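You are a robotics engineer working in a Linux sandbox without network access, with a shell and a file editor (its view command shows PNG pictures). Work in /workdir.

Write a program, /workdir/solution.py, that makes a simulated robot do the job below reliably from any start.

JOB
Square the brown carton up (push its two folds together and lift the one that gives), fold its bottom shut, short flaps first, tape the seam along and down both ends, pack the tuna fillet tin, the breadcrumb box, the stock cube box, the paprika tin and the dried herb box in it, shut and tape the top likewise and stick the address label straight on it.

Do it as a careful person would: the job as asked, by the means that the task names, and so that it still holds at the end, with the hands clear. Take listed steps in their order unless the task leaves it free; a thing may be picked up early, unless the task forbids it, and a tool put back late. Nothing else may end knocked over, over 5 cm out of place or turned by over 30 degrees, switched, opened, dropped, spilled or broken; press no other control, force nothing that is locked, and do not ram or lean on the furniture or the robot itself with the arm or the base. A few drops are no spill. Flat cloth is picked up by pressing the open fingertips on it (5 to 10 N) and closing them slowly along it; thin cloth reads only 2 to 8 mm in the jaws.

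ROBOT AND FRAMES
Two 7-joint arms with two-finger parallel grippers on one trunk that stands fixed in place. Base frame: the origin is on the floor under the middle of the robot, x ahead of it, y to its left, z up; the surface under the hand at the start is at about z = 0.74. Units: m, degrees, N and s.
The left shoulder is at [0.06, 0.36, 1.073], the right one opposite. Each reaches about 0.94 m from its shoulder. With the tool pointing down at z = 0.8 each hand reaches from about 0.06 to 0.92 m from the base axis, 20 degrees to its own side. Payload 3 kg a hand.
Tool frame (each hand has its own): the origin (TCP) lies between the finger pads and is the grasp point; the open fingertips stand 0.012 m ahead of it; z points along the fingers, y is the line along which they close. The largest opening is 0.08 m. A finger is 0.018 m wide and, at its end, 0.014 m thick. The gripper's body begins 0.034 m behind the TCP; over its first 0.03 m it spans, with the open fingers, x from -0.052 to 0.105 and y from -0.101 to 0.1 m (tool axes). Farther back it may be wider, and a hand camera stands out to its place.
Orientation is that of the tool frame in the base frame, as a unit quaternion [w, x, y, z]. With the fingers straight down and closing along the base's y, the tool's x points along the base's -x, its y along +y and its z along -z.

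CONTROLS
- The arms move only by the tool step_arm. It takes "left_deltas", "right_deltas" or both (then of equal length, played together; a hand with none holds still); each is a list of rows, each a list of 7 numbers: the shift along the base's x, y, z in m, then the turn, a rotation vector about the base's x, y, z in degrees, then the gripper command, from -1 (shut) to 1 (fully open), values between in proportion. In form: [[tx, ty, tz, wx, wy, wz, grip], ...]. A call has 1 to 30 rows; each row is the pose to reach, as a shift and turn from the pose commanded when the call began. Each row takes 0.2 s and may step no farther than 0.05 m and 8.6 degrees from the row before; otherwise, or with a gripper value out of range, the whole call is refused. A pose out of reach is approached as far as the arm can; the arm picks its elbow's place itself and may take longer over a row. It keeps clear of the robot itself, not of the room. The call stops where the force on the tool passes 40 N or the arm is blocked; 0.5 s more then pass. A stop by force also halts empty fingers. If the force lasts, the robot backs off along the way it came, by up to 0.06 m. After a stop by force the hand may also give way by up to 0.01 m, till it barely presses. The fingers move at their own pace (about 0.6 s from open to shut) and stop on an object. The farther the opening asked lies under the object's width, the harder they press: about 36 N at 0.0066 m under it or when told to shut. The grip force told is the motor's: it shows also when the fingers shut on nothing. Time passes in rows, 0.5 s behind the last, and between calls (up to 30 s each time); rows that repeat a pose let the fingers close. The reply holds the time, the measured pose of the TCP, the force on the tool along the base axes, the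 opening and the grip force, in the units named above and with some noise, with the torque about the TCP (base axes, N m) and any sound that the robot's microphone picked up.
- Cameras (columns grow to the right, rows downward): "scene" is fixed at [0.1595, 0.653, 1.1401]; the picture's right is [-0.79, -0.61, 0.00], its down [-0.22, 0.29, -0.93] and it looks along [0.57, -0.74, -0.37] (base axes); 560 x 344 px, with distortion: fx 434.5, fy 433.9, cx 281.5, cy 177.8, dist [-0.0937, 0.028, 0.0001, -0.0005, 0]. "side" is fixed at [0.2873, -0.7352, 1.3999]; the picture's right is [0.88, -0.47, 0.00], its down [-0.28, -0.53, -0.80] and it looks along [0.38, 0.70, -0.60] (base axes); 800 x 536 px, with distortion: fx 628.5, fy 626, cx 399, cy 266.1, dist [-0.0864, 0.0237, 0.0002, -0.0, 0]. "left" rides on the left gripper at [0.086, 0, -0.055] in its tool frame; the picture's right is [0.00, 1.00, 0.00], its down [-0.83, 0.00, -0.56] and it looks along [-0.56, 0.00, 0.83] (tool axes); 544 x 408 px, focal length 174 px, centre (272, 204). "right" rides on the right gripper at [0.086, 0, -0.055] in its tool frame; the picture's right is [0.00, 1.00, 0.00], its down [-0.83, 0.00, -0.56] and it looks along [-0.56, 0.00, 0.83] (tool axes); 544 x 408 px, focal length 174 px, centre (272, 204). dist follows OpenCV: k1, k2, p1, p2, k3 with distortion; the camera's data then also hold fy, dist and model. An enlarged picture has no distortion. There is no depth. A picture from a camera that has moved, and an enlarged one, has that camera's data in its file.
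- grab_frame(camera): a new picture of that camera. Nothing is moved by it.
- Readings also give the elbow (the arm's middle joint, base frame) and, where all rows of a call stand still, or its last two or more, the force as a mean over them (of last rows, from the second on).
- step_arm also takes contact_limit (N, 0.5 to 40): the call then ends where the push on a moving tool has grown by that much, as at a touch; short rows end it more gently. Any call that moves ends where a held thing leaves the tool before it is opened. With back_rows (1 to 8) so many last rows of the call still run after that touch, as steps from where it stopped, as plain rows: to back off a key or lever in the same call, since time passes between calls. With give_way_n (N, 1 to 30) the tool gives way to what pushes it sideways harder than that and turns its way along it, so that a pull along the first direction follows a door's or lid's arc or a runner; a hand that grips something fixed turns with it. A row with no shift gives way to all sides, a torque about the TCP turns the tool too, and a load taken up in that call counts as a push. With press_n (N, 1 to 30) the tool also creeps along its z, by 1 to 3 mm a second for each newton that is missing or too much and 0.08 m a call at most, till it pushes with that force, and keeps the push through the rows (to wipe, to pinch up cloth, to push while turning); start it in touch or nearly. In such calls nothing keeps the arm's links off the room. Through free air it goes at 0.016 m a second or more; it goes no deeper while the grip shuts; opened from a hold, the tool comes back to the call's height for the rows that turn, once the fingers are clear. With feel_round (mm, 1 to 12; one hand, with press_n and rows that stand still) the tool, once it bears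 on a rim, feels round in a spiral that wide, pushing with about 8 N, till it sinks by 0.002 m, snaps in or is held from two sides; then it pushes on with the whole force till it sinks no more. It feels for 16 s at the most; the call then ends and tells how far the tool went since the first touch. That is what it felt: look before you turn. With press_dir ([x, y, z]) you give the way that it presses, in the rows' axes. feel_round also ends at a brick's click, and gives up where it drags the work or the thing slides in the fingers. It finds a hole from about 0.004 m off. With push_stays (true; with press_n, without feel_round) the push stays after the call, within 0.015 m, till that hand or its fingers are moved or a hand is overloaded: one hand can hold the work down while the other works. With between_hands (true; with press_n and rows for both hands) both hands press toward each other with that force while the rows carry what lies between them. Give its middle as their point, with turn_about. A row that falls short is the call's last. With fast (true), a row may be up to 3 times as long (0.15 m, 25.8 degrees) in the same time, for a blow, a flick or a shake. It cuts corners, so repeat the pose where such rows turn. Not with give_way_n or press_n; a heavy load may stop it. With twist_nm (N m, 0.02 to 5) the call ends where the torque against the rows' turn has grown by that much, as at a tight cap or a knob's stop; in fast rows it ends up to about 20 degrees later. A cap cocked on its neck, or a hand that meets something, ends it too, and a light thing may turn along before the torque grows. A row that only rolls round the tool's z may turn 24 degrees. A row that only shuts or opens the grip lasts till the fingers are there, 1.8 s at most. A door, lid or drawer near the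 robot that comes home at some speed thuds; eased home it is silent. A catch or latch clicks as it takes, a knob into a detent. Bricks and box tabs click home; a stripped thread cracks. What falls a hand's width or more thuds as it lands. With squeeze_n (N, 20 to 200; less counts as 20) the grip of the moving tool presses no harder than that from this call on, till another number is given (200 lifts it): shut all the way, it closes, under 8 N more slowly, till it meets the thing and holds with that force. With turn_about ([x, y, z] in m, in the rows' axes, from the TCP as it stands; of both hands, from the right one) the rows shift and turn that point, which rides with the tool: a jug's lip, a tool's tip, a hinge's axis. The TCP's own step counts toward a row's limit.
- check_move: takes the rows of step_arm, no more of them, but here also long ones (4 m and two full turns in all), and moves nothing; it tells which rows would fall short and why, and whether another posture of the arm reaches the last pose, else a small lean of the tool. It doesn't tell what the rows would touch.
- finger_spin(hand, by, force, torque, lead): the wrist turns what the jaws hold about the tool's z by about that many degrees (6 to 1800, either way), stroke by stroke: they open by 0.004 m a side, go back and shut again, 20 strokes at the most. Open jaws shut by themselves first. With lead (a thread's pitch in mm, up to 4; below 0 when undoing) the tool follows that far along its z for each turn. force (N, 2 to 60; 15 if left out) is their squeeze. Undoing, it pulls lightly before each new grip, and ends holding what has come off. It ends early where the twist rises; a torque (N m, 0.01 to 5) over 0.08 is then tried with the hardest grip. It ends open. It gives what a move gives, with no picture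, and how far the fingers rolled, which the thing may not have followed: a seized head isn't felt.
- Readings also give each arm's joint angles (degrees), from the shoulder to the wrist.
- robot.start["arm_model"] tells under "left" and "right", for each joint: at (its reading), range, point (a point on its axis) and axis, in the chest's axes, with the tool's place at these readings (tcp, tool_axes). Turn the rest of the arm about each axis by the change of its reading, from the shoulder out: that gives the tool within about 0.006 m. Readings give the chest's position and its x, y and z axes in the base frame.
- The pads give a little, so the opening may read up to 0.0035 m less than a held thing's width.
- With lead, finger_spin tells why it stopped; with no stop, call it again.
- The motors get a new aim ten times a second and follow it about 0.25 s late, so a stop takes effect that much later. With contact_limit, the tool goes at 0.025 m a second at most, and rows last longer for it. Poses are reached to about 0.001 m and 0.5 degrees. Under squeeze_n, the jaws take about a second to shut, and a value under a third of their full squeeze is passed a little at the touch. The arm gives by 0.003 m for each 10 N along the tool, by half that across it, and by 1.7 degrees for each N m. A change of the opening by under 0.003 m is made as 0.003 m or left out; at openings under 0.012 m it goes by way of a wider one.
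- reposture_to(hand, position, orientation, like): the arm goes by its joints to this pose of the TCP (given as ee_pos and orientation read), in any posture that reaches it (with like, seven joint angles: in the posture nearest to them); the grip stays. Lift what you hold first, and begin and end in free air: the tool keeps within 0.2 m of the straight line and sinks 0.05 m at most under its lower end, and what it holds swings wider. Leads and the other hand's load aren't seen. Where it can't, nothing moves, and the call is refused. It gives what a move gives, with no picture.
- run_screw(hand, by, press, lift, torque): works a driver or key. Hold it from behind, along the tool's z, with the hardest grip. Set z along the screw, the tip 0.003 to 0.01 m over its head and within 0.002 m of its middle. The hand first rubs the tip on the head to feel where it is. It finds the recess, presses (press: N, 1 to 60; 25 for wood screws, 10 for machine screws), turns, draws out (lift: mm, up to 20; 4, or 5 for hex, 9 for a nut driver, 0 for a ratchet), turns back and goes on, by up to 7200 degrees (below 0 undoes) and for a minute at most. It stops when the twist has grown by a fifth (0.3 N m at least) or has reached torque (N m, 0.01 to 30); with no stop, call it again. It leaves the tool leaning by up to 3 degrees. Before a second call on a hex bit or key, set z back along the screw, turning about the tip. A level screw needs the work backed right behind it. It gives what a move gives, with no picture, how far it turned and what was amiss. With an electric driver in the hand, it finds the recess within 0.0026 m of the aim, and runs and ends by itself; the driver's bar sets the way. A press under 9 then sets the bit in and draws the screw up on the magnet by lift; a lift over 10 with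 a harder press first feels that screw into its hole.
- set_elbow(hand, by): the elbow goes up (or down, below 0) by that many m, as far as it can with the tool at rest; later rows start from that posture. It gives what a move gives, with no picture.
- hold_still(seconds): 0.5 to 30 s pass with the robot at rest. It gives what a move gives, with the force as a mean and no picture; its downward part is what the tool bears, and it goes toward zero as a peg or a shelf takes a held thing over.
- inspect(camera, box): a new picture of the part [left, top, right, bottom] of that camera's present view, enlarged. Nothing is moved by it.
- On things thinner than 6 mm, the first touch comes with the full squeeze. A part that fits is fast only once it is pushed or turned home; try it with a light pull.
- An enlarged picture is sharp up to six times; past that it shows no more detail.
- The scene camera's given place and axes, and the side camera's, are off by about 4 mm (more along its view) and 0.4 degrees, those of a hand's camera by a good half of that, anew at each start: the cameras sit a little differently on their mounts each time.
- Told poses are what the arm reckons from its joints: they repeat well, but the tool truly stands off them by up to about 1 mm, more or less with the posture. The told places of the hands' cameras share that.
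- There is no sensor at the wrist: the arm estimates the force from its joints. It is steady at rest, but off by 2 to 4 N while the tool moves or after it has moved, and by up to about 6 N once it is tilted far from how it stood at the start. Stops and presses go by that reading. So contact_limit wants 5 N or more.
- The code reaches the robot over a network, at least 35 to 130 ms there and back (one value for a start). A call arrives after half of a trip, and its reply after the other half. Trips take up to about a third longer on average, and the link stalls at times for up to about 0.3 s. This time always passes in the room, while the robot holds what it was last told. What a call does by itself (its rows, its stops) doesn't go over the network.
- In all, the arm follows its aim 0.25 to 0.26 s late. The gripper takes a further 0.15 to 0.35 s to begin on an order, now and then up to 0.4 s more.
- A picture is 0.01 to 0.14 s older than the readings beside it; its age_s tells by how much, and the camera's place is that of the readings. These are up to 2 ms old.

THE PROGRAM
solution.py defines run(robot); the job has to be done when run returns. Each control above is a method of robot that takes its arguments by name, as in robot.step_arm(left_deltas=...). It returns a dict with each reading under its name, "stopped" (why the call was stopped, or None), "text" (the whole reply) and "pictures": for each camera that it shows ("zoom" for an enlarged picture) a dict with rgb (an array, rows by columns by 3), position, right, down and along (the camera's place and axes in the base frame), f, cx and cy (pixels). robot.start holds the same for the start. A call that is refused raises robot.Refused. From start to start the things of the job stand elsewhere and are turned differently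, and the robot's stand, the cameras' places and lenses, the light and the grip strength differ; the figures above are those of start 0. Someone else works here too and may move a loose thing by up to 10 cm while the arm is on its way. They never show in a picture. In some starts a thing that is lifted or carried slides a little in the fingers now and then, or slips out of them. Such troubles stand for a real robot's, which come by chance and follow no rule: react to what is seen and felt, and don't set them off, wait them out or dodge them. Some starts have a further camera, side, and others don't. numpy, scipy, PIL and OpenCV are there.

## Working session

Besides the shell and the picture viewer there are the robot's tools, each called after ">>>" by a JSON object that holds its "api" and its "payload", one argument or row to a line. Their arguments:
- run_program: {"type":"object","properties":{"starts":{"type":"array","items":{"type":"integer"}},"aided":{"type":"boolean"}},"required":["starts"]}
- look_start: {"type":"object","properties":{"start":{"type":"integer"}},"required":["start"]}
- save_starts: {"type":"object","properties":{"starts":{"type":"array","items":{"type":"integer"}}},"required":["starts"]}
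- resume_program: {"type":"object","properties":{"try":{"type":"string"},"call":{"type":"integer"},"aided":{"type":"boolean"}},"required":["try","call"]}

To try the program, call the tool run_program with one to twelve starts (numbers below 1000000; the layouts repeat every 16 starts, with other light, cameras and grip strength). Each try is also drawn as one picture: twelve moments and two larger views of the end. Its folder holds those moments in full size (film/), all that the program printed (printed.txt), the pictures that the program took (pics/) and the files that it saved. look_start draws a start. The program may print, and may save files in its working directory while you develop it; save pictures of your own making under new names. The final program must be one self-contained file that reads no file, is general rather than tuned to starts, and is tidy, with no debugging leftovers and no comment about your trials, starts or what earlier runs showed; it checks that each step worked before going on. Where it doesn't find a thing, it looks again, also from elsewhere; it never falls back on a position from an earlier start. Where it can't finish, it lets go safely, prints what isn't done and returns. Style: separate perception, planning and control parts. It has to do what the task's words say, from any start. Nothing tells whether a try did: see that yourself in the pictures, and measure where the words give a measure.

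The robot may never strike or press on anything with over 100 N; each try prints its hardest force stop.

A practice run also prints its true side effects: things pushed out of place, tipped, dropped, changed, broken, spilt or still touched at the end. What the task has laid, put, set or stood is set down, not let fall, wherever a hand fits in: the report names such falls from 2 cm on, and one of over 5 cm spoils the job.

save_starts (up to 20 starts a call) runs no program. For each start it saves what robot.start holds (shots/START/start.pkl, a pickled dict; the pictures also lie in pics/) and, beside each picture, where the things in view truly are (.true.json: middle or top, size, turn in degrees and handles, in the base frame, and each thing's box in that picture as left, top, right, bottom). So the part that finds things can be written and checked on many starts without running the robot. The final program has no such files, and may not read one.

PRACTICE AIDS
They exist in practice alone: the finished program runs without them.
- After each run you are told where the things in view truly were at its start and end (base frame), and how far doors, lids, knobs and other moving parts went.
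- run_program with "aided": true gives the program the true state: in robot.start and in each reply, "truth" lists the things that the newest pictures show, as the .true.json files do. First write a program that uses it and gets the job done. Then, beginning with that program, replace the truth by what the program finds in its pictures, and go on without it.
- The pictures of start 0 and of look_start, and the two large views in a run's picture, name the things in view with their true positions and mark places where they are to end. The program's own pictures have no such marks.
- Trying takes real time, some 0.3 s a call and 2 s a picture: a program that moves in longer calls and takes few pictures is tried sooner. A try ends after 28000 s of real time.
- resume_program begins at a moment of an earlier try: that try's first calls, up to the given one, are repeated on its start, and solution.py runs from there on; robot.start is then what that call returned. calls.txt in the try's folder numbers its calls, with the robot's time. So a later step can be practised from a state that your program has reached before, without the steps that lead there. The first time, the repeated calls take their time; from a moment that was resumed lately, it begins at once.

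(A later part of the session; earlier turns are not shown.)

```bash
cd /workdir && cat src/d_control.py
```

```text
# =============================================================================
# Control
# =============================================================================

BRISK, GENTLE = 0.04, 0.02                          # metres a row, through free air
EASY_POSTURE = [0, 18, -25, 98, 8, 67, -58]         # joint angles of a parked arm


class Stalled(Exception):
    """A step did not go as it should."""


def expect(condition, complaint):
    if not condition:
        raise Stalled(complaint)


class Arms:
    """Takes the hands through poses and keeps their latest readings."""

    def __init__(self, robot):
        self.robot, self.reading, self.heard = robot, robot.start, ""
        self.aim = {hand: self.pose(hand) for hand in HANDS}
        self.adrift = set()         # hands whose commanded pose is only roughly known

    def pose(self, hand):
        frame = Rotation.from_quat(np.roll(self.reading[f"{hand}_orientation"], -1)).as_matrix()
        return Pose(np.array(self.reading[f"{hand}_ee_pos"]), frame, self.reading[f"{hand}_opening"])

    def force(self, hand):
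        return np.array(self.reading[f"{hand}_wrist_force"])

    def move(self, hand, *poses, **options):
        return self.move_both(*({hand: pose} for pose in poses), **options)

    def shift(self, hand, *shifts, **options):
        return self.move(hand, *(shifted(self.aim[hand], shift) for shift in shifts), **options)

    def grip(self, hand, opening):
        self.move(hand, Pose(opening=opening), rest=4, step=0.01)
        return self.pose(hand).opening

    def move_both(self, *stages, step=BRISK, turn=7.5, rest=0, **options):
        """Go through stages of poses by hand; tells whether a touch that was asked for ended the move."""
        rows = self.rows(stages, step, turn)
        rows += rows[-1:] * rest
        self.heard = ""
        while rows:
            count = next((i for i, row in enumerate(rows[:30]) for hand, pose in row.items()
                          if np.linalg.norm(turn_between(self.aim[hand].frame, pose.frame)) > 160), 30)
            if self.play(rows[:count], options):
                return True
            rows = rows[count:]
        if step >= BRISK and not options:
            for hand in self.adrift & set(stages[0]):
                self.take_measured(hand)
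                self.adrift.remove(hand)
        return False

    def rows(self, stages, step, turn):
        now, rows = {hand: self.aim[hand] for hand in stages[0]}, []
        for stage in stages:
            goal = {hand: Pose(*(old if new is None else new for old, new in zip(now[hand], stage[hand]))) for hand in now}
            spans = {hand: np.array([np.r_[pose.point, attitude(hand, pose.frame)] for pose in (now[hand], goal[hand])])
                     for hand in now}
            count = int(max(max(np.linalg.norm(change[:3]) / step, (np.linalg.norm(change[3:6]) + abs(change[6])) / turn)
                            for change in (end - start for start, end in spans.values())) + 0.999) or 1
            for index in range(1, count + 1):
                between = {hand: start + (end - start) * index / count for hand, (start, end) in spans.items()}
                rows.append({hand: Pose(values[:3], frame_of(values[3:]), goal[hand].opening)
                             for hand, values in between.items()})
            now = goal
        return rows

    def play(self, rows, options):
        deltas = {f"{hand}_deltas": [[*map(float, row[hand].point - self.aim[hand].point),
                                      *map(float, turn_between(self.aim[hand].frame, row[hand].frame)),
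                                      float(np.clip(2 * row[hand].opening / OPEN - 1, -1, 1))] for row in rows]
                  for hand in rows[0]}
        taken = self.order("step_arm", **deltas, **options)
        text, stopped = self.reading["text"], self.reading["stopped"]
        self.heard += "".join(line for line in text.splitlines() if line.startswith("heard"))
        self.aim.update(rows[-1])
        doubtful = not taken or "out of reach" in text
        short = doubtful and any(np.linalg.norm(self.pose(hand).point - self.aim[hand].point) > 0.004 for hand in rows[0])
        if stopped or short or "press_n" in options:
            for hand in rows[0]:
                self.take_measured(hand)
        if stopped or doubtful or "press_n" in options:
            self.adrift.update(rows[0])
        expect(not short, "a pose was not reached")
        expect(not stopped or "contact_limit" in options and "left the tool" not in stopped, stopped)
        return bool(stopped)

    def order(self, control, **arguments):
        """Call a control and keep its readings; tells whether it took the call."""
        try:
            self.reading = getattr(self.robot, control)(**arguments)
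            return True
        except self.robot.Refused:
            self.reading = self.robot.hold_still(seconds=0.5)
            return False

    def park(self, hand):
        """Take a hand out of the way, and its arm back to an easy posture if the shoulder has swung round."""
        if np.linalg.norm(self.aim[hand].point - parked(hand).point) < 0.005:
            return
        self.travel({hand: parked(hand)})
        joints = self.reading[f"{hand}_joint angles"]
        if joints[1] < 0 or max(abs(joints[0]), abs(joints[2]), abs(joints[4])) > 75:
            point, frame, _ = self.aim[hand]
            self.order("reposture_to", hand=hand, position=point.tolist(), like=EASY_POSTURE,
                       orientation=np.roll(Rotation.from_matrix(frame).as_quat(), 1).tolist())
            self.take_measured(hand)

    def back_off(self, hand):
        """Draw a hand back from whatever it touches."""
        back = -self.aim[hand].frame[:, 2]
        if self.aim[hand].point[2] < CRUISE - 0.03:
            self.shift(hand, back * 0.01 + Z * 0.005, back * 0.07 + Z * 0.03, step=0.02)

    def take_measured(self, hand):
        self.aim[hand] = self.pose(hand)._replace(opening=self.aim[hand].opening)

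    def travel(self, goals, height=CRUISE):
        """Up to a height that clears what stands about, across, and down to these poses by hand."""
        def rising(hand):
            point = self.aim[hand].point
            return Pose(at_height(point, max(point[2], height)))

        self.move_both({hand: rising(hand) for hand in goals},
                       {hand: goal._replace(point=at_height(goal.point, max(goal.point[2], height)))
                        for hand, goal in goals.items()}, goals)


class Eyes:
    """Takes pictures with the cameras on the hands."""
    FINGER_ROW = 0.6        # share of the picture's height that lies above the fingers

    def __init__(self, arms):
        self.arms = arms
        self.mounts = {hand: np.zeros(6) for hand in HANDS}
        self.gains, self.first = {}, {}

    def wide(self, hand):
        picture = self.arms.robot.grab_frame(camera=hand)["pictures"][hand]
        if hand not in self.gains:
            self.gains[hand] = white_balance(picture)
        view = View(picture, self.gains[hand], self.mounts[hand])
        self.first.setdefault(hand, (view, self.arms.pose(hand)))
        return view

    def zoom(self, hand, points, margin=0.0):
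        """An enlarged picture that takes in these points and a margin round them."""
        if hand not in self.first:
            self.wide(hand)
        (view, then), now = self.first[hand], self.arms.pose(hand)
        points = (points[:, None] + CORNERS * [margin, margin, 0]).reshape(-1, 3)
        pixels = view.pixels(then.point + (points - now.point) @ now.frame @ then.frame.T)
        full = np.array(view.shape[::-1])
        low, high = np.clip([pixels.min(axis=0) - 6, pixels.max(axis=0) + 6], 0, full)
        size = full * np.clip(np.max((high - low) / full), 1 / 5, 1)
        corner = (low + high - size) / 2
        corner[1] = min(corner[1], max(high[1], self.FINGER_ROW * full[1]) - size[1])
        corner = np.clip(corner, 0, full - size)
        box = [int(round(value)) for value in (*corner, *(corner + size))]
        return View(self.arms.robot.inspect(camera=hand, box=box)["pictures"]["zoom"], self.gains[hand], self.mounts[hand])
```

```bash
cd /workdir && cat src/c_planning.py; cat src/a_geometry.py
```

```text
# =============================================================================
# Planning
# =============================================================================

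Pose = namedtuple("Pose", "point frame opening", defaults=(None, None, None))   # None: as it was
Transfer = namedtuple("Transfer", "room hand grasp release")

TIP, FINGER = 0.012, 0.009          # the fingertips stand this far ahead, and to either side
OPEN, SHUT = 0.08, 0.0
PLAY = 0.014                        # the fingers open this much wider than what they take
CRUISE = 1.05                       # height at which a hand clears everything
CARRY = 0.90                        # and at which goods pass over the spread flaps
SHOULDERS = {hand: np.array([0.06, 0.36 * SIDE[hand], 1.073]) for hand in HANDS}
END = LENGTH / 2 + BOARD            # from the carton's middle to the outside of an end wall
PINCH = 0.057                       # from a flap's hinge to where it is pinched
FLAT_SKEW = 2
FLAT_HALF = (LENGTH + WIDTH) / 2


def shifted(pose, shift):
    return pose._replace(point=pose.point + shift)


def tip_at(point, frame, edge, opening=None):
    """The pose that puts one edge of the fingertips (+1: the camera's) on a point."""
    return Pose(point - frame @ [FINGER * edge, 0, TIP], frame, opening)


def attitude(hand, frame):
    """A tool frame as a lean (rotation vector) and a yaw that lies within the wrist's range."""
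    axis = np.cross(-Z, frame[:, 2])
    lean = axis / (np.linalg.norm(axis) + 1e-12) * np.arctan2(np.linalg.norm(axis), -frame[2, 2])
    camera = Rotation.from_rotvec(-lean).apply(np.array(frame[:, 0]))
    middle = -50 * SIDE[hand]
    return np.r_[np.degrees(lean), wrap(yaw_of(-camera) - middle) + middle]


def frame_of(lean_and_yaw):
    return Rotation.from_rotvec(np.radians(lean_and_yaw[:3])).as_matrix() @ down(lean_and_yaw[3])


def spare_reach(hand, pose):
    """How much farther the arm could stretch at this pose; below 0 it is out of reach."""
    wrist = pose.point - 0.2104 * pose.frame[:, 2] - SHOULDERS[hand]
    outward_yaw = -SIDE[hand] * attitude(hand, pose.frame)[3]
    if pose.frame[2, 2] < -0.5 and not -SIDE[hand] * yaw_of(wrist) - 130 < outward_yaw < 215:
        return -1.0
    return 0.714 - np.hypot(np.hypot(*wrist[:2]) - 0.088, wrist[2])


def within_reach(hand, pose):
    """The pose, drawn toward the shoulder if it is too far off."""
    while spare_reach(hand, pose) < 0.005 and pose.point[0] > 0.4:
        pose = shifted(pose, unit(at_height(SHOULDERS[hand] - pose.point, 0)) * 0.01)
    return pose


def hand_points(pose):
    """Points on the fingers, body, camera and wrist."""
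    parts = [grid([-FINGER, 0, FINGER], side * (pose.opening / 2 + np.linspace(0, thickness, 3)), z)
             for side in (-1, 1) for z, thickness in ((TIP, 0.014), (0, 0.017), (-0.012, 0.021), (-0.024, 0.026))]
    for z in (-0.034, -0.06, -0.09):
        parts += [grid([-0.035, 0, 0.035], np.linspace(-0.102, 0.102, 11), z), grid([-0.052], [-0.045, 0, 0.045], z),
                  grid([0.055, 0.08, 0.108 if z > -0.06 else 0.122], [-0.025, 0, 0.025], min(z, -0.048))]
    parts += [grid([-0.05, 0, 0.05], [-0.05, 0, 0.05], z) for z in (-0.13, -0.18)]
    return pose.point + np.concatenate([part.reshape(-1, 3) for part in parts]) @ pose.frame.T


def clearance(points, obstacles):
    return min(obstacle.distance(points).min() for obstacle in obstacles)


def solid_points(box, count=7):
    shares = np.linspace(-0.5, 0.5, count)
    return box.centre + (grid(shares, shares, 0).reshape(-1, 3) * box.size) @ rotation(Z, box.yaw).T


def gun_boxes(gun):
    turn = rotation(Z, gun.yaw)
    rolls = [Box(gun.hub - Z * 0.022, gun.yaw + 30 * k, (2 * ROLL * cos(15), ROLL * 0.55, 0.056)) for k in range(6)]
    return rolls + [Box(gun.hub + turn @ HANDLE_FROM_HUB, gun.yaw, (0.13, 0.02, 0.03))]


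def label_boxes(label):
    feeder = at_height(label.centre + heading(label.yaw) * 0.024, TABLE + FEEDER[2] / 2)
    return [Box(feeder, label.yaw, FEEDER), replace(label, size=(*LABEL, 0.012))]


def carton_boxes(carton):
    """The open carton with its long flaps spread flat and its short flaps upright."""
    short = [Box(carton.lid + carton.along * LENGTH / 2 * end + Z * FLAP / 2, carton.yaw, (0.016, WIDTH, FLAP)) for end in (-1, 1)]
    return [Box(carton.centre, carton.yaw, (2 * END, WIDTH + 2 * BOARD, DEPTH)),
            Box(carton.lid, carton.yaw, (LENGTH, WIDTH + 2 * FLAP + 2 * BOARD, 0.014)), *short]


def parked(hand):
    return Pose(np.array([0.64, 0.62 * SIDE[hand], CRUISE + 0.03]), down(-40 * SIDE[hand]))


def above(hand, x, y):
    """A pose that looks down on the bench ahead of this point."""
    return within_reach(hand, Pose(np.array([x, y, CRUISE]), down(), OPEN))


def beside(hand, spot):
    """A pose that looks at the carton from the hand's own side."""
    return within_reach(hand, Pose(at_height(spot + Y * SIDE[hand] * 0.17, 1.11), leaning(Y * SIDE[hand], 20), OPEN))


def work_spot(mat):
    """Where the carton is folded: on the mat, as far as the left arm reaches."""
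    return np.array([mat[0] - 0.062, max(mat[1] - 0.015, -0.315), MAT])


# ---- squaring up ----------------------------------------------------------------------------------

class Squaring:
    """Poses of the two hands that push the folds of the flat carton together and raise the right one."""

    def __init__(self, flat):
        self.flat, self.along = flat, flat.along
        self.left_fold = at_height(flat.centre, MAT) - flat.along * FLAT_HALF
        right_fold = self.left_fold + flat.along * 2 * FLAT_HALF
        self.pivot = right_fold + Z * 0.0088 - self.rising(FLAT_SKEW) * WIDTH   # the groove is 8.8 mm up
        for self.slide in np.arange(0.125, 0.03, -0.005):
            self.reach = min(spare_reach("left", self.left(angle, 0.004)) for angle in range(24, 85, 6))
            if self.reach > 0.004:
                break

    def rising(self, angle):
        return self.along * cos(angle) + Z * sin(angle)

    def slid(self, angle):
        """The left hand pushes the carton on as it rises, to get room for leaning its camera down."""
        return self.along * self.slide * np.clip((cos(20) - cos(angle)) / (cos(20) - cos(84)), 0, 1)

    def left(self, angle, push):
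        tilt = np.interp(angle, (50, 84), (7, 26))
        height = np.interp(angle, (16, 24), (0.0025, 0.0045)) + 2 * FINGER * sin(tilt)
        point = self.left_fold + self.slid(angle) + self.along * push + Z * height
        return tip_at(point, leaning(-self.along, tilt), -1, 0.04)

    def right(self, angle, push, press=0.0):
        frame = tool_frame(-Z * cos(20) - self.along * sin(20), -self.along)
        point = self.pivot + self.slid(angle) + self.rising(angle) * (WIDTH - press) - self.along * push
        return tip_at(point, frame, 1, 0.04)

    def both(self, angle, push, press=0.0):
        return {"left": self.left(angle, push), "right": self.right(angle, push, press)}

    def result(self, skew):
        centre = self.left_fold + self.slid(84) + self.along * (LENGTH + WIDTH * cos(skew)) / 2
        return replace(self.flat, x=centre[0], y=centre[1], skew=skew)


def squaring_merit(flat, mat, obstacles):
    """How much room and reach the hands have for squaring a flat carton that lies here."""
    path = Squaring(flat)
    poses = [*path.both(FLAT_SKEW, -0.013).values(), *(path.left(angle, 0) for angle in (66, 72, 84))]
    sheet = Box(flat.centre + Z * 0.006, flat.yaw, (2 * FLAT_HALF, DEPTH + 2 * FLAP, 0))
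    points = np.concatenate([solid_points(sheet, 15), *map(hand_points, poses)])
    return min(clearance(points, obstacles), 0.012) + 3 * min(path.reach, 0.004) + 0.02 * path.slide \
        - 0.03 * abs(flat.x - mat[0] + 0.055) - 0.02 * abs(flat.y - mat[1])


def plan_squaring(mat, obstacles):
    """Where the flat carton should lie."""
    return max((Carton(mat[0] + dx, mat[1] + dy, -90, FLAT_SKEW, lying=True)
                for dx in (-0.085, -0.07, -0.055, -0.04) for dy in np.arange(-0.05, 0.051, 0.005)),
               key=partial(squaring_merit, mat=mat, obstacles=obstacles))


def sliding(flat, goal, mat, height):
    """Poses that slide the flat carton to the goal. It turns only while it slides, so the way may be a detour."""
    turn, way = goal.yaw - flat.yaw, np.linalg.norm(goal.centre - flat.centre)
    midway = (flat.centre + goal.centre) / 2
    midway[0] = min(midway[0] + np.sqrt(max((0.005 * turn) ** 2 - way ** 2, 0)) / 2, max(mat[0], midway[0]))
    return [Pose(at_height(point, height), down(flat.yaw + 90 + share * turn)) for point, share in ((midway, 0.53), (goal.centre, 1.06))]


def upper_hinge(carton):
    """The middle of the hinge of the upper flap that faces the robot, on the lying carton."""
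    return carton.centre + carton.slant * WIDTH / 2 + carton.axis * DEPTH / 2 + Z * BOARD / 2


def pinch(carton, hinge, pitch):
    """The fingers on that flap's tip, pointing at its hinge and this far from straight down."""
    frame = tool_frame(-carton.axis * sin(pitch) - Z * cos(pitch), carton.along)
    return Pose(hinge - frame[:, 2] * PINCH, frame)


def standing_up(carton):
    """Poses that tip the lying carton up over its far lower edge and draw it in while lifting it."""
    edge = at_height(carton.centre - carton.axis * (DEPTH / 2 + FLAP), MAT)
    poses = []
    for angle in range(10, 91, 10):
        lift = np.interp(angle, (0, 20, 90), (0, 0.012, 0.045))
        hinge = edge + rotation(-carton.along, angle) @ (upper_hinge(carton) - edge) + carton.axis * 0.2 * angle / 90
        poses.append(pinch(carton, hinge + Z * lift, min(60, 90 - angle)))
    return poses


def standing(carton):
    """The pinch on the right flap of the carton as it stands."""
    hinge, direction, _ = carton.flap("right", carton.fold("right"))
    return Pose(hinge + direction * PINCH, down(carton.yaw))


# ---- flaps ----------------------------------------------------------------------------------------

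def spreading(carton, hand, angle, radius, gap=0.0):
    """Fingers on the inner face of the hand's long flap, which stands this far outward."""
    tilt = 28 if hand == "left" else 20
    hinge, direction, normal = carton.flap(hand, -angle)
    point = hinge + direction * radius - normal * (BOARD / 2 + gap)
    return tip_at(point, leaning(carton.wall(hand)[1], tilt), 1 if angle < 90 - tilt else -1, 0.05)


def folding_short(carton, name, angle):
    """Shut fingers on the tip of a short flap; they bear down on it, as a push would slide the carton."""
    hinge, direction, normal = carton.flap(name, angle)
    inward = -carton.wall(name)[1]
    closing = unit(inward + carton.along * np.sign(inward @ carton.along))
    point = hinge + direction * np.interp(angle, (90, 100), (FLAP, 0.054)) + normal * BOARD / 2 + carton.slant * 0.02
    point += inward * np.interp(angle, (90, 100), (0, 0.014)) + Z * (TIP - np.interp(angle, (15, 35), (0.0025, 0)))
    return Pose(point, tool_frame(-Z, -carton.across + closing * (carton.across @ closing)), SHUT)


def holding_short(carton):
    """The open right hand on both short flaps, between their tips and clear of the left flap."""
    tips = [hinge + direction * FLAP for hinge, direction, _ in
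            (carton.flap(name, carton.fold(name)) for name in ("near", "far"))]
    point = at_height(np.mean(tips, axis=0) - carton.slant * 0.04, carton.lid[2] + TIP - 0.0025)
    return Pose(point, down(carton.yaw + 90), OPEN)


def folding_long(carton, hand, angle, offset=0.0):
    """Fingers on the outer face of the hand's long flap. The right camera is on top, clear of the tape gun."""
    hinge, direction, normal = carton.flap(hand, angle)
    gap = BOARD / 2 + max(0, 2 * FINGER * sin(angle - 45))
    frame = tool_frame(-Z - carton.wall(hand)[1], -Z * SIDE[hand])
    return tip_at(hinge + direction * 0.06 + normal * gap + carton.along * offset, frame, -SIDE[hand], 0.06)


def on_lid(carton, along, across, height, turn=0):
    """The left fingertips on the shut flaps; turned by 45 degrees, they straddle the seam."""
    point = carton.lid + carton.along * along + carton.across * across + Z * height
    return tip_at(point, rotation(Z, turn) @ leaning(carton.across, 45), 1, 0.06)


# ---- tape gun -------------------------------------------------------------------------------------

def gun_grasp(gun):
    return Pose(gun.hub + rotation(Z, gun.yaw) @ GRIP_FROM_HUB, down(gun.yaw), 0.05)


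def seated(pose, seat):
    """The pose that puts a gun which has shifted in the fingers where this pose would put one that has not."""
    frame = pose.frame @ rotation(Y, -seat.sag)
    return pose._replace(point=pose.point + pose.frame[:, 0] * seat.slide - frame[:, 2] * seat.sink, frame=frame)


def gun_swing(carton):
    """Where the gun has room to swing between lying level and hanging."""
    return np.array([0.6, carton.y - 0.21, carton.lid[2] + 0.21])


def over_end(carton, name):
    """The hand with its camera out beyond an end wall."""
    outward = carton.wall(name)[1]
    return Pose(carton.lid + outward * END + Z * 0.09, tool_frame(-Z, outward))


def rolling(carton, along, height, lean):
    """The gun hanging over the seam, its roller here from the lid's middle, its head leaning ahead."""
    ahead = carton.along * sin(lean) - Z * cos(lean)
    gun = np.column_stack([ahead, np.cross(-carton.across, ahead), -carton.across])
    return Pose(carton.lid + carton.along * along + Z * height - gun @ ROLLER_FROM_GRIP, gun @ down())


# ---- turning over ---------------------------------------------------------------------------------

def clamping(point, yaw, roll, gap):
    """Both hands on the long walls at either side of a point, rolled about the line between them."""
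    across = heading(yaw + 90)
    poses = {}
    for hand in HANDS:
        outward = across * SIDE[hand]
        frame = rotation(across, roll) @ tool_frame(-Z * cos(65) - outward * sin(65), Z)
        poses[hand] = tip_at(point + outward * (WIDTH / 2 + BOARD + gap), frame, 1, 0.06)
    return poses


# ---- packing --------------------------------------------------------------------------------------

# Where each thing goes: its middle along and across the carton, its turn, and the height of its underside.
STOWAGE = dict(zip(GOODS, ((0.054, 0, 0, 0), (-0.053, 0, 0, 0), (0, -0.051, 0, 0),
                           (0, -0.010, 90, 0.032), (0, 0.051, 0, 0))))


def stowed(name, size, carton):
    along, across, turn, height = STOWAGE[name]
    middle = carton.centre + carton.along * along + carton.across * across
    return Box(at_height(middle, MAT + 2 * BOARD + height + size[2] / 2), carton.yaw + turn, size)


def peering(carton, frame):
    """The upright hand with its camera over the middle of the carton."""
    return Pose(carton.lid + Z * 0.12 - frame[:, 0] * 0.075, frame)


def shoving(carton, y):
    """Poses of the fingers inside a long wall that slide the open carton to this y and straighten it."""
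    way = np.sign(y - carton.y)
    goal = replace(carton, y=y, yaw=0)
    return [Pose(at.lid + at.across * way * (WIDTH / 2 - FINGER - gap) - Z * 0.004, down(at.yaw + 90), 0.06)
            for at, gap in ((carton, 0.015), (carton, 0), (goal, 0), (goal, 0.015))]


def carried(grasp, box, goal):
    """Where a grasp ends up when its box is taken to the goal."""
    turn = rotation(Z, goal.yaw - box.yaw)
    return Pose(goal.centre + turn @ (grasp.point - box.centre), turn @ grasp.frame, grasp.opening)


def grasps_of(box, leans, offsets):
    for quarter, lean, offset in product(range(4), leans, offsets):
        yaw, width = box.yaw + 90 * quarter, box.size[1 - quarter % 2]
        if width < OPEN - 0.01 and abs(offset) < box.size[quarter % 2] / 2 - 0.012:
            point = at_height(box.centre + heading(yaw) * offset, box.top - 0.001 - 0.003 * abs(sin(lean)))
            yield Pose(point, rotation(heading(yaw + 90), lean) @ down(yaw), width + PLAY)


def room_for(hand, pose, obstacles):
    """The least clearance of a hand that comes in along its fingers; below 0 it does not fit or reach."""
    back = -pose.frame[:, 2]
    reach = min(spare_reach(hand, shifted(pose, shift)) for shift in (0, back * 0.06, at_height([0, 0], 0.9 - pose.point[2])))
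    if reach < 0.004:
        return reach - 0.004
    points = hand_points(pose)
    return min(clearance(points + back * np.arange(0, 0.1, 0.015)[:, None, None], obstacles),
               points[:, 2].min() - MAT, 0.012)


def releases_in(carton, name, grasp, box):
    """Upright poses that let the thing go over its place, as deep as the hand fits between the flaps."""
    for half_turn in (0, 180):
        goal = stowed(name, box.size, carton)
        pose = carried(grasp, box, replace(goal, yaw=goal.yaw + half_turn))
        pose = pose._replace(point=at_height(pose.point, max(pose.point[2] + 0.001, carton.lid[2] - 0.032)))
        if np.abs((hand_points(pose) - carton.centre) @ carton.along).max() < LENGTH / 2 - 0.003:
            yield pose


def best_of(plans):
    """The plan that leaves the most room, if any leaves some."""
    return max((plan for plan in plans if plan.room > 0), key=lambda plan: plan.room, default=None)


def packings(name, box, carton, obstacles):
    """Ways to take a thing straight into the carton."""
    for hand, grasp in product(HANDS, grasps_of(box, (0,), (0, 0.006, -0.006, 0.012))):
        for release in releases_in(carton, name, grasp, box):
            if spare_reach(hand, shifted(release, Z * 0.14)) > 0:
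                off_centre = np.linalg.norm((grasp.point - box.centre)[:2])
                yield Transfer(room_for(hand, grasp, obstacles) - 0.1 * off_centre, hand, grasp, release)


def ranked(poses, obstacles):
    """Those of these poses that a hand can take, roomy and upright ones first."""
    rated = [(room_for(hand, pose, obstacles) - 0.02 * (1 + pose.frame[2, 2]), hand, pose)
             for pose in poses for hand in HANDS]
    return sorted((entry for entry in rated if entry[0] > 0), key=lambda entry: -entry[0])


def relays(name, box, carton, obstacles):
    """Ways to set a thing down on a free spot from where it can be packed."""
    grasps = ranked(grasps_of(box, (0, 18, -18, 35, -35), (0, 0.012, -0.012)), obstacles)[:12]
    spots = [replace(box, centre=at_height([x, y], box.centre[2]), yaw=yaw) for yaw in (0, 90)
             for x in np.arange(0.565, 0.8, 0.03) for y in carton.y + np.arange(0.2, 0.5, 0.03)]
    spots = sorted(spots, key=lambda spot: -min(clearance(solid_points(spot, 3), obstacles), 0.06))
    for spot in spots[:40] if grasps else ():
        onward = best_of(packings(name, spot, carton, obstacles))
        if onward and clearance(solid_points(spot), obstacles) > 0.012:
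            for (room, hand, grasp), half_turn in product(grasps, (0, 180)):
                release = carried(grasp, box, replace(spot, yaw=spot.yaw + half_turn))
                yield Transfer(min(room, onward.room, room_for(hand, release, obstacles)), hand, grasp, release)


def presses_on(box):
    leans = [np.zeros(3)] + [heading(direction) * tilt for direction in range(0, 360, 45) for tilt in (12, 24, 36)]
    for lean, yaw in product(leans, range(0, 360, 30)):
        frame = frame_of([*lean, yaw])
        lowest = [*-np.sign(frame[2, :2].round(2)) * (FINGER, 0.012), TIP]
        yield Pose(at_height(box.centre, box.top) - frame @ lowest, frame, SHUT)


def drags(box, obstacles):
    """Ways to slide a thing, under the fingertips, to where it can be grasped."""
    presses = ranked(presses_on(box), obstacles)[:12]
    least = min(clearance(solid_points(box), obstacles) - 0.002, 0.006)
    for distance, direction in product((0.025, 0.05, 0.08), range(0, 360, 30)) if presses else ():
        path = np.outer(np.linspace(0.25, 1, 4), heading(direction) * distance)
        goal = replace(box, centre=box.centre + path[-1])
        if goal.centre[0] > 0.54 and clearance(solid_points(box) + path[:, None], obstacles) > least:
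            for onward, _, _ in ranked(grasps_of(goal, (0, 18, -18), (0,)), obstacles)[:1]:
                for room, hand, press in presses:
                    rooms = [room, onward] + [room_for(hand, shifted(press, shift), obstacles) for shift in path[1::2]]
                    yield Transfer(min(rooms), hand, press, shifted(press, path[-1]))


def alike(first, second):
    return first.hand == second.hand and np.linalg.norm(first.grasp.point - second.grasp.point) < 0.02 \
        and np.linalg.norm(turn_between(first.grasp.frame, second.grasp.frame)) < 15


def plan_packing(name, box, carton, obstacles, failed):
    """The next move for a thing, as its kind and its poses: the most direct one that leaves fair room."""
    fallback = (None, None)
    for kind, plans in (("pack", packings(name, box, carton, obstacles)), ("relay", relays(name, box, carton, obstacles)),
                        ("drag", drags(box, obstacles))):
        plan = best_of(plan for plan in plans if not any(alike(plan, other) for other in failed))
        if plan and plan.room > 0.004:
            return kind, plan
        if plan and (fallback[1] is None or plan.room > fallback[1].room):
            fallback = kind, plan
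    return fallback


# ---- label ----------------------------------------------------------------------------------------

def label_frame(yaw, pitch):
    """One finger over the label and one under it, pointing along it and down by the pitch."""
    return tool_frame(heading(yaw) * cos(pitch) - Z * sin(pitch), heading(yaw + 90))


def label_grasp(label):
    frame = label_frame(label.yaw, 32)
    tips = label.centre - heading(label.yaw) * (LABEL[0] / 2 - 0.014) + Z * 0.007
    return Pose(tips - frame[:, 2] * TIP, frame, 0.025)


def label_place(carton):
    return carton.lid + carton.across * 0.030


def laying_label(carton):
    """Poses that set the label's free end down and roll the rest on after it."""
    return [Pose(label_place(carton) + carton.along * along + Z * height, label_frame(carton.yaw, 45))
            for along, height in ((-0.012, 0.1), (-0.012, 0.09), (-0.016, 0.08), (-0.03, 0.065),
                                  (-0.042, 0.045), (-0.05, 0.034))]
"""Squares up, folds, tapes, packs, shuts and labels a carton with two arms.

Parts: geometry, perception, planning, control, and the job that joins them.
Lengths are in metres and angles in degrees, in the robot's base frame.
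"""
from collections import namedtuple
from contextlib import suppress
from dataclasses import dataclass, replace
from functools import partial
from itertools import product

import cv2
import numpy as np
from scipy.optimize import least_squares
from scipy.spatial.transform import Rotation

# =============================================================================
# Geometry
# =============================================================================

X, Y, Z = np.eye(3)
HANDS = ("left", "right")
SIDE = {"left": 1, "right": -1}
OTHER = {"left": "right", "right": "left"}

TABLE = 0.740                       # height of the bench
MAT = TABLE + 0.002                 # height of the cutting mat on it
MAT_SIZE = (0.339, 0.409)
WORKTOP = (0.50, 0.915)             # the stretch of x where loose things lie

BOARD = 0.0035                      # thickness of the cardboard
LENGTH, WIDTH, DEPTH = 0.220, 0.150, 0.091      # the carton's walls
FLAP = 0.075
WALLS = ("far", "left", "near", "right")        # the short ones are far and near

GOODS = {                           # length, width, height, in packing order
    "tuna fillet tin": (0.100, 0.055, 0.027),
    "breadcrumb box": (0.088, 0.052, 0.032),
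    "stock cube box": (0.068, 0.034, 0.024),
    "paprika tin": (0.066, 0.042, 0.030),
    "dried herb box": (0.060, 0.036, 0.026),
}
LABEL = (0.114, 0.076)
LABEL_HEIGHT = TABLE + 0.075        # on its feeder
FEEDER = (0.118, 0.120, 0.075)
ROLL, HUB, ROLLER = 0.054, 0.0368, 0.012        # radii on the tape gun
GUN_TOP = TABLE + 0.050                         # the gun lies on its side
GRIP_FROM_HUB = np.array([-0.073, -0.025, -0.019])
HANDLE_FROM_HUB = np.array([-0.128, -0.025, -0.021])
HANDLE_ENDS = (-0.012, 0.120)                   # along the tool's x, when it is held
ROLLER_FROM_GRIP = np.array([0.1765, -0.036, -0.003])


def sin(degrees):
    return np.sin(np.radians(degrees))


def cos(degrees):
    return np.cos(np.radians(degrees))


def unit(vector):
    return np.asarray(vector, float) / np.linalg.norm(vector)


def heading(yaw):
    return np.array([cos(yaw), sin(yaw), 0.0])


def yaw_of(vector):
    return float(np.degrees(np.arctan2(vector[1], vector[0])))


def wrap(angle, period=360):
    return (angle + period / 2) % period - period / 2


def at_height(point, z):
    return np.array([point[0], point[1], z])


def grid(xs, ys, z):
    return np.stack(np.broadcast_arrays(np.asarray(xs)[:, None], ys, z), axis=-1)


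def rotation(axis, degrees):
    return Rotation.from_rotvec(unit(axis) * np.radians(degrees)).as_matrix()


def turn_between(start, end):
    """Rotation vector, in degrees, that takes one orientation to another."""
    return np.degrees(Rotation.from_matrix(end @ start.T).as_rotvec())


def tool_frame(fingers, camera):
    """Orientation with the fingers along one direction and the camera toward another."""
    z = unit(fingers)
    x = unit(camera - z * (camera @ z))
    return np.column_stack([x, np.cross(z, x), z])


def down(yaw=0.0):
    """Fingers straight down; at yaw 0 the camera is on the robot's side."""
    return tool_frame(-Z, -heading(yaw))


def leaning(outward, tilt):
    """Fingers down, with the hand leaning outward and its camera on the outside."""
    return tool_frame(-Z * cos(tilt) - outward * sin(tilt), outward + Z * 1e-3)


CORNERS = np.array(list(product((-1, 1), repeat=3)))


@dataclass(frozen=True)
class Box:
    """An upright box; its length lies along the heading of its yaw."""
    centre: np.ndarray
    yaw: float
    size: tuple

    @property
    def top(self):
        return self.centre[2] + self.size[2] / 2

    def corners(self):
        return self.centre + (CORNERS * self.size / 2) @ rotation(Z, self.yaw).T

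    def distance(self, points):
        """Signed distance from each point to the surface."""
        excess = np.abs((points - self.centre) @ rotation(Z, self.yaw)) - np.array(self.size) / 2
        return np.linalg.norm(np.maximum(excess, 0), axis=-1) + np.minimum(excess.max(axis=-1), 0)


def mat_box(middle):
    return Box(middle, 0, (*MAT_SIZE, 0))


@dataclass(frozen=True)
class Carton:
    """The carton as a tube of four walls, which lies on a long wall or stands on an end."""
    x: float
    y: float
    yaw: float                      # heading of the long walls
    skew: float = 90.0              # angle between long and short walls
    lying: bool = False
    on_flaps: bool = False          # it stands on its open flaps
    flaps: tuple = (0, 0, 0, 0)     # inward fold of the upper flaps, in the order of WALLS

    @property
    def along(self):
        return heading(self.yaw)

    @property
    def across(self):
        return Z if self.lying else heading(self.yaw + 90)

    @property
    def slant(self):
        """Direction of the short walls."""
        return self.along * cos(self.skew) + self.across * sin(self.skew)

    @property
    def axis(self):
        return heading(self.yaw - 90) if self.lying else Z

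    @property
    def centre(self):
        standing = DEPTH / 2 + (FLAP if self.on_flaps else BOARD / 2)
        return np.array([self.x, self.y, MAT + (BOARD + WIDTH / 2 * sin(self.skew) if self.lying else standing)])

    @property
    def lid(self):
        """Middle of the upper face when the flaps are shut."""
        return self.centre + self.axis * (DEPTH + BOARD) / 2

    def wall(self, name):
        """Middle, outward normal, half-length and half-height of a wall, the last two as vectors."""
        sign = 1 if name in ("far", "left") else -1
        if name in ("left", "right"):
            outward = sign * self.across
            inside = self.centre + sign * self.slant * WIDTH / 2
            return inside + outward * BOARD / 2, outward, self.along * LENGTH / 2, self.axis * DEPTH / 2
        outward = sign * (self.along * sin(self.skew) - self.across * cos(self.skew))
        inside = self.centre + sign * self.along * LENGTH / 2
        return inside + outward * BOARD / 2, outward, self.slant * WIDTH / 2, self.axis * (DEPTH / 2 - BOARD)

    def flap(self, name, fold, end=1):
        """Hinge, direction and outward normal of a flap at this fold."""
        middle, outward, _, height = self.wall(name)
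        up = self.axis * end
        return middle + height * end, up * cos(fold) - outward * sin(fold), outward * cos(fold) + up * sin(fold)

    def fold(self, name):
        return self.flaps[WALLS.index(name)]

    def with_folds(self, **folds):
        return replace(self, flaps=tuple(folds.get(name, self.fold(name)) for name in WALLS))

    def panels(self):
        """Each wall and flap as a thin box: its middle and its three half-edges."""
        panels = []
        for name, fold in zip(WALLS, self.flaps):
            middle, outward, length, height = self.wall(name)
            panels.append([middle, length, height, outward * BOARD / 2])
            for end, angle in ((1, fold), (-1, 0 if self.lying or self.on_flaps else 90)):
                hinge, direction, normal = self.flap(name, angle, end)
                panels.append([hinge + direction * FLAP / 2, length - unit(length) * 0.003,
                               direction * FLAP / 2, normal * BOARD / 2])
        return np.array(panels)
```

```bash
cd /workdir && sed -n 280,348p src/e_job.py; cat dev/pr.sh; ls runs | tail -20; ls runs/081_start0 runs/081_start0/film | head -60
```

```text
            self.put_gun_down()
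        expect(self.gun_home is None, "the tape gun is not back in its place")

    def take_gun(self):
        arms = self.arms
        self.look_for_gun()
        for _ in range(6):
            seen, grasp = self.gun, gun_grasp(self.gun)
            arms.travel({"right": shifted(grasp, Z * 0.15 - heading(seen.yaw) * 0.01)})
            gun = find_gun(self.eyes.zoom("right", Box(seen.hub - heading(seen.yaw) * 0.05, seen.yaw, (0.24, 0.2, 0)).corners()))
            if gun is None or np.linalg.norm(gun.hub - seen.hub) > 0.01:
                self.look_for_gun()
                continue
            self.gun, grasp = gun, gun_grasp(gun)
            arms.move("right", shifted(grasp, Z * 0.045))
            if not arms.move("right", grasp, step=0.004, contact_limit=10) and 0.016 < arms.grip("right", SHUT) < 0.027:
                self.gun_home = self.gun_home or gun
                with suppress(Stalled):
                    arms.shift("right", *(Z * height for height in (0.004, 0.012, 0.025, 0.25)), step=GENTLE)
                if arms.pose("right").opening > 0.016:
                    return
            arms.grip("right", grasp.opening)
        raise Stalled("the tape gun cannot be grasped")

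    def look_at_seat(self):
        self.seat = find_seat(self.eyes.wide("right"), self.arms.pose("right"))
        return self.seat

    def check_seat(self):
        expect(self.look_at_seat() and self.seat.slide < 0.025, "the tape gun has slipped")
        self.hanging = self.arms.force("right")

    def put_gun_down(self):
        """Lay the gun where it was taken from, or take the hand away if it has fallen."""
        arms, rest = self.arms, gun_grasp(self.gun_home)
        if arms.aim["right"].frame[2, 2] > -0.9:
            away = unit(at_height(arms.aim["right"].point - self.carton.centre, 0))
            with suppress(Stalled):
                arms.shift("right", away * 0.015 + Z * 0.01, Z * 0.12 - self.carton.across * 0.2, step=GENTLE)
            with suppress(Stalled):
                arms.move("right", Pose(gun_swing(self.carton) + Z * 0.03, rest.frame), step=GENTLE)
        if arms.pose("right").opening > 0.016:
            place = seated(rest, self.look_at_seat() or Seat(0, 0, 0))._replace(opening=SHUT)
            with suppress(Stalled):
                arms.move("right", shifted(place, Z * 0.2), shifted(place, Z * 0.02), step=GENTLE)
                arms.move("right", shifted(place, -Z * 0.001), step=0.004, contact_limit=12)
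        arms.grip("right", rest.opening)
        arms.travel({"right": Pose(at_height(arms.aim["right"].point, CRUISE), rest.frame)})

    def roll(self, *places, step=0.005):
        """Take the roller through these places; tells whether tape came off the roll."""
        self.arms.move("right", *(seated(rolling(self.carton, *place), self.seat) for place in places), step=step, turn=4)
        expect("thud" not in self.arms.heard, "the tape gun has slipped")
        return "rip" in self.arms.heard

    def start_strip(self, place, inward, depth):
        """Ease the roller against the card until it lays tape or bears down firmly; gives the place to roll on from."""
        for travelled in np.arange(0, depth, 0.002):
            if self.roll(np.add(place, np.multiply(inward, travelled))):
                return np.add(place, np.multiply(inward, travelled + 0.001))
            if (self.arms.force("right") - self.hanging)[2] > 10:
                return np.add(place, np.multiply(inward, travelled - 0.001))
        raise Stalled("the tape does not take")

    def roll_along_top(self, place, until, lean):
        """Roll toward the robot, bearing down more wherever the roll falls silent."""
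        silent, count = 0.0, int((place[0] - until) / 0.012) + 1
        stride = np.array([until - place[0], 0, lean - place[2]]) / count
        for _ in range(count):
#!/bin/bash
# pr.sh run_dir_prefix from to [width] [q]: compact log lines
awk -v a=$2 -v b=$3 '{ if (match($0,/\[[0-9]+\]/)) n=substr($0,RSTART+1,RLENGTH-2)+0; if (n>=a && n<=b) print }' /workdir/runs/$1/log.txt | sed -E 's/ +/ /g; s/\[ /[/g; s/([^0-9])0\./\1./g' | ( [ -z "$5" ] && sed -E 's/ q[-0-9,]+//g' || cat ) | cut -c1-${4:-200}
077_start1
077_start5
078_start11
078_start14
078_start3
078_start6
079_start12
079_start2
079_start4
079_start6
080_start0
080_start10
080_start13
080_start7
080_start8
080_start9
081_start0
081_start14
081_start7
081_start8
runs/081_start0:
calls.txt
data.pkl
film
film.png
log.txt
pics
printed.txt
solution.py
state0.pkl
state1.pkl
state2.pkl
state3.pkl
state4.pkl

runs/081_start0/film:
00_0s.png
01_28s.png
02_48s.png
03_75s.png
04_104s.png
05_123s.png
06_161s.png
07_189s.png
08_239s.png
09_302s.png
10_360s.png
11_433s.png
```

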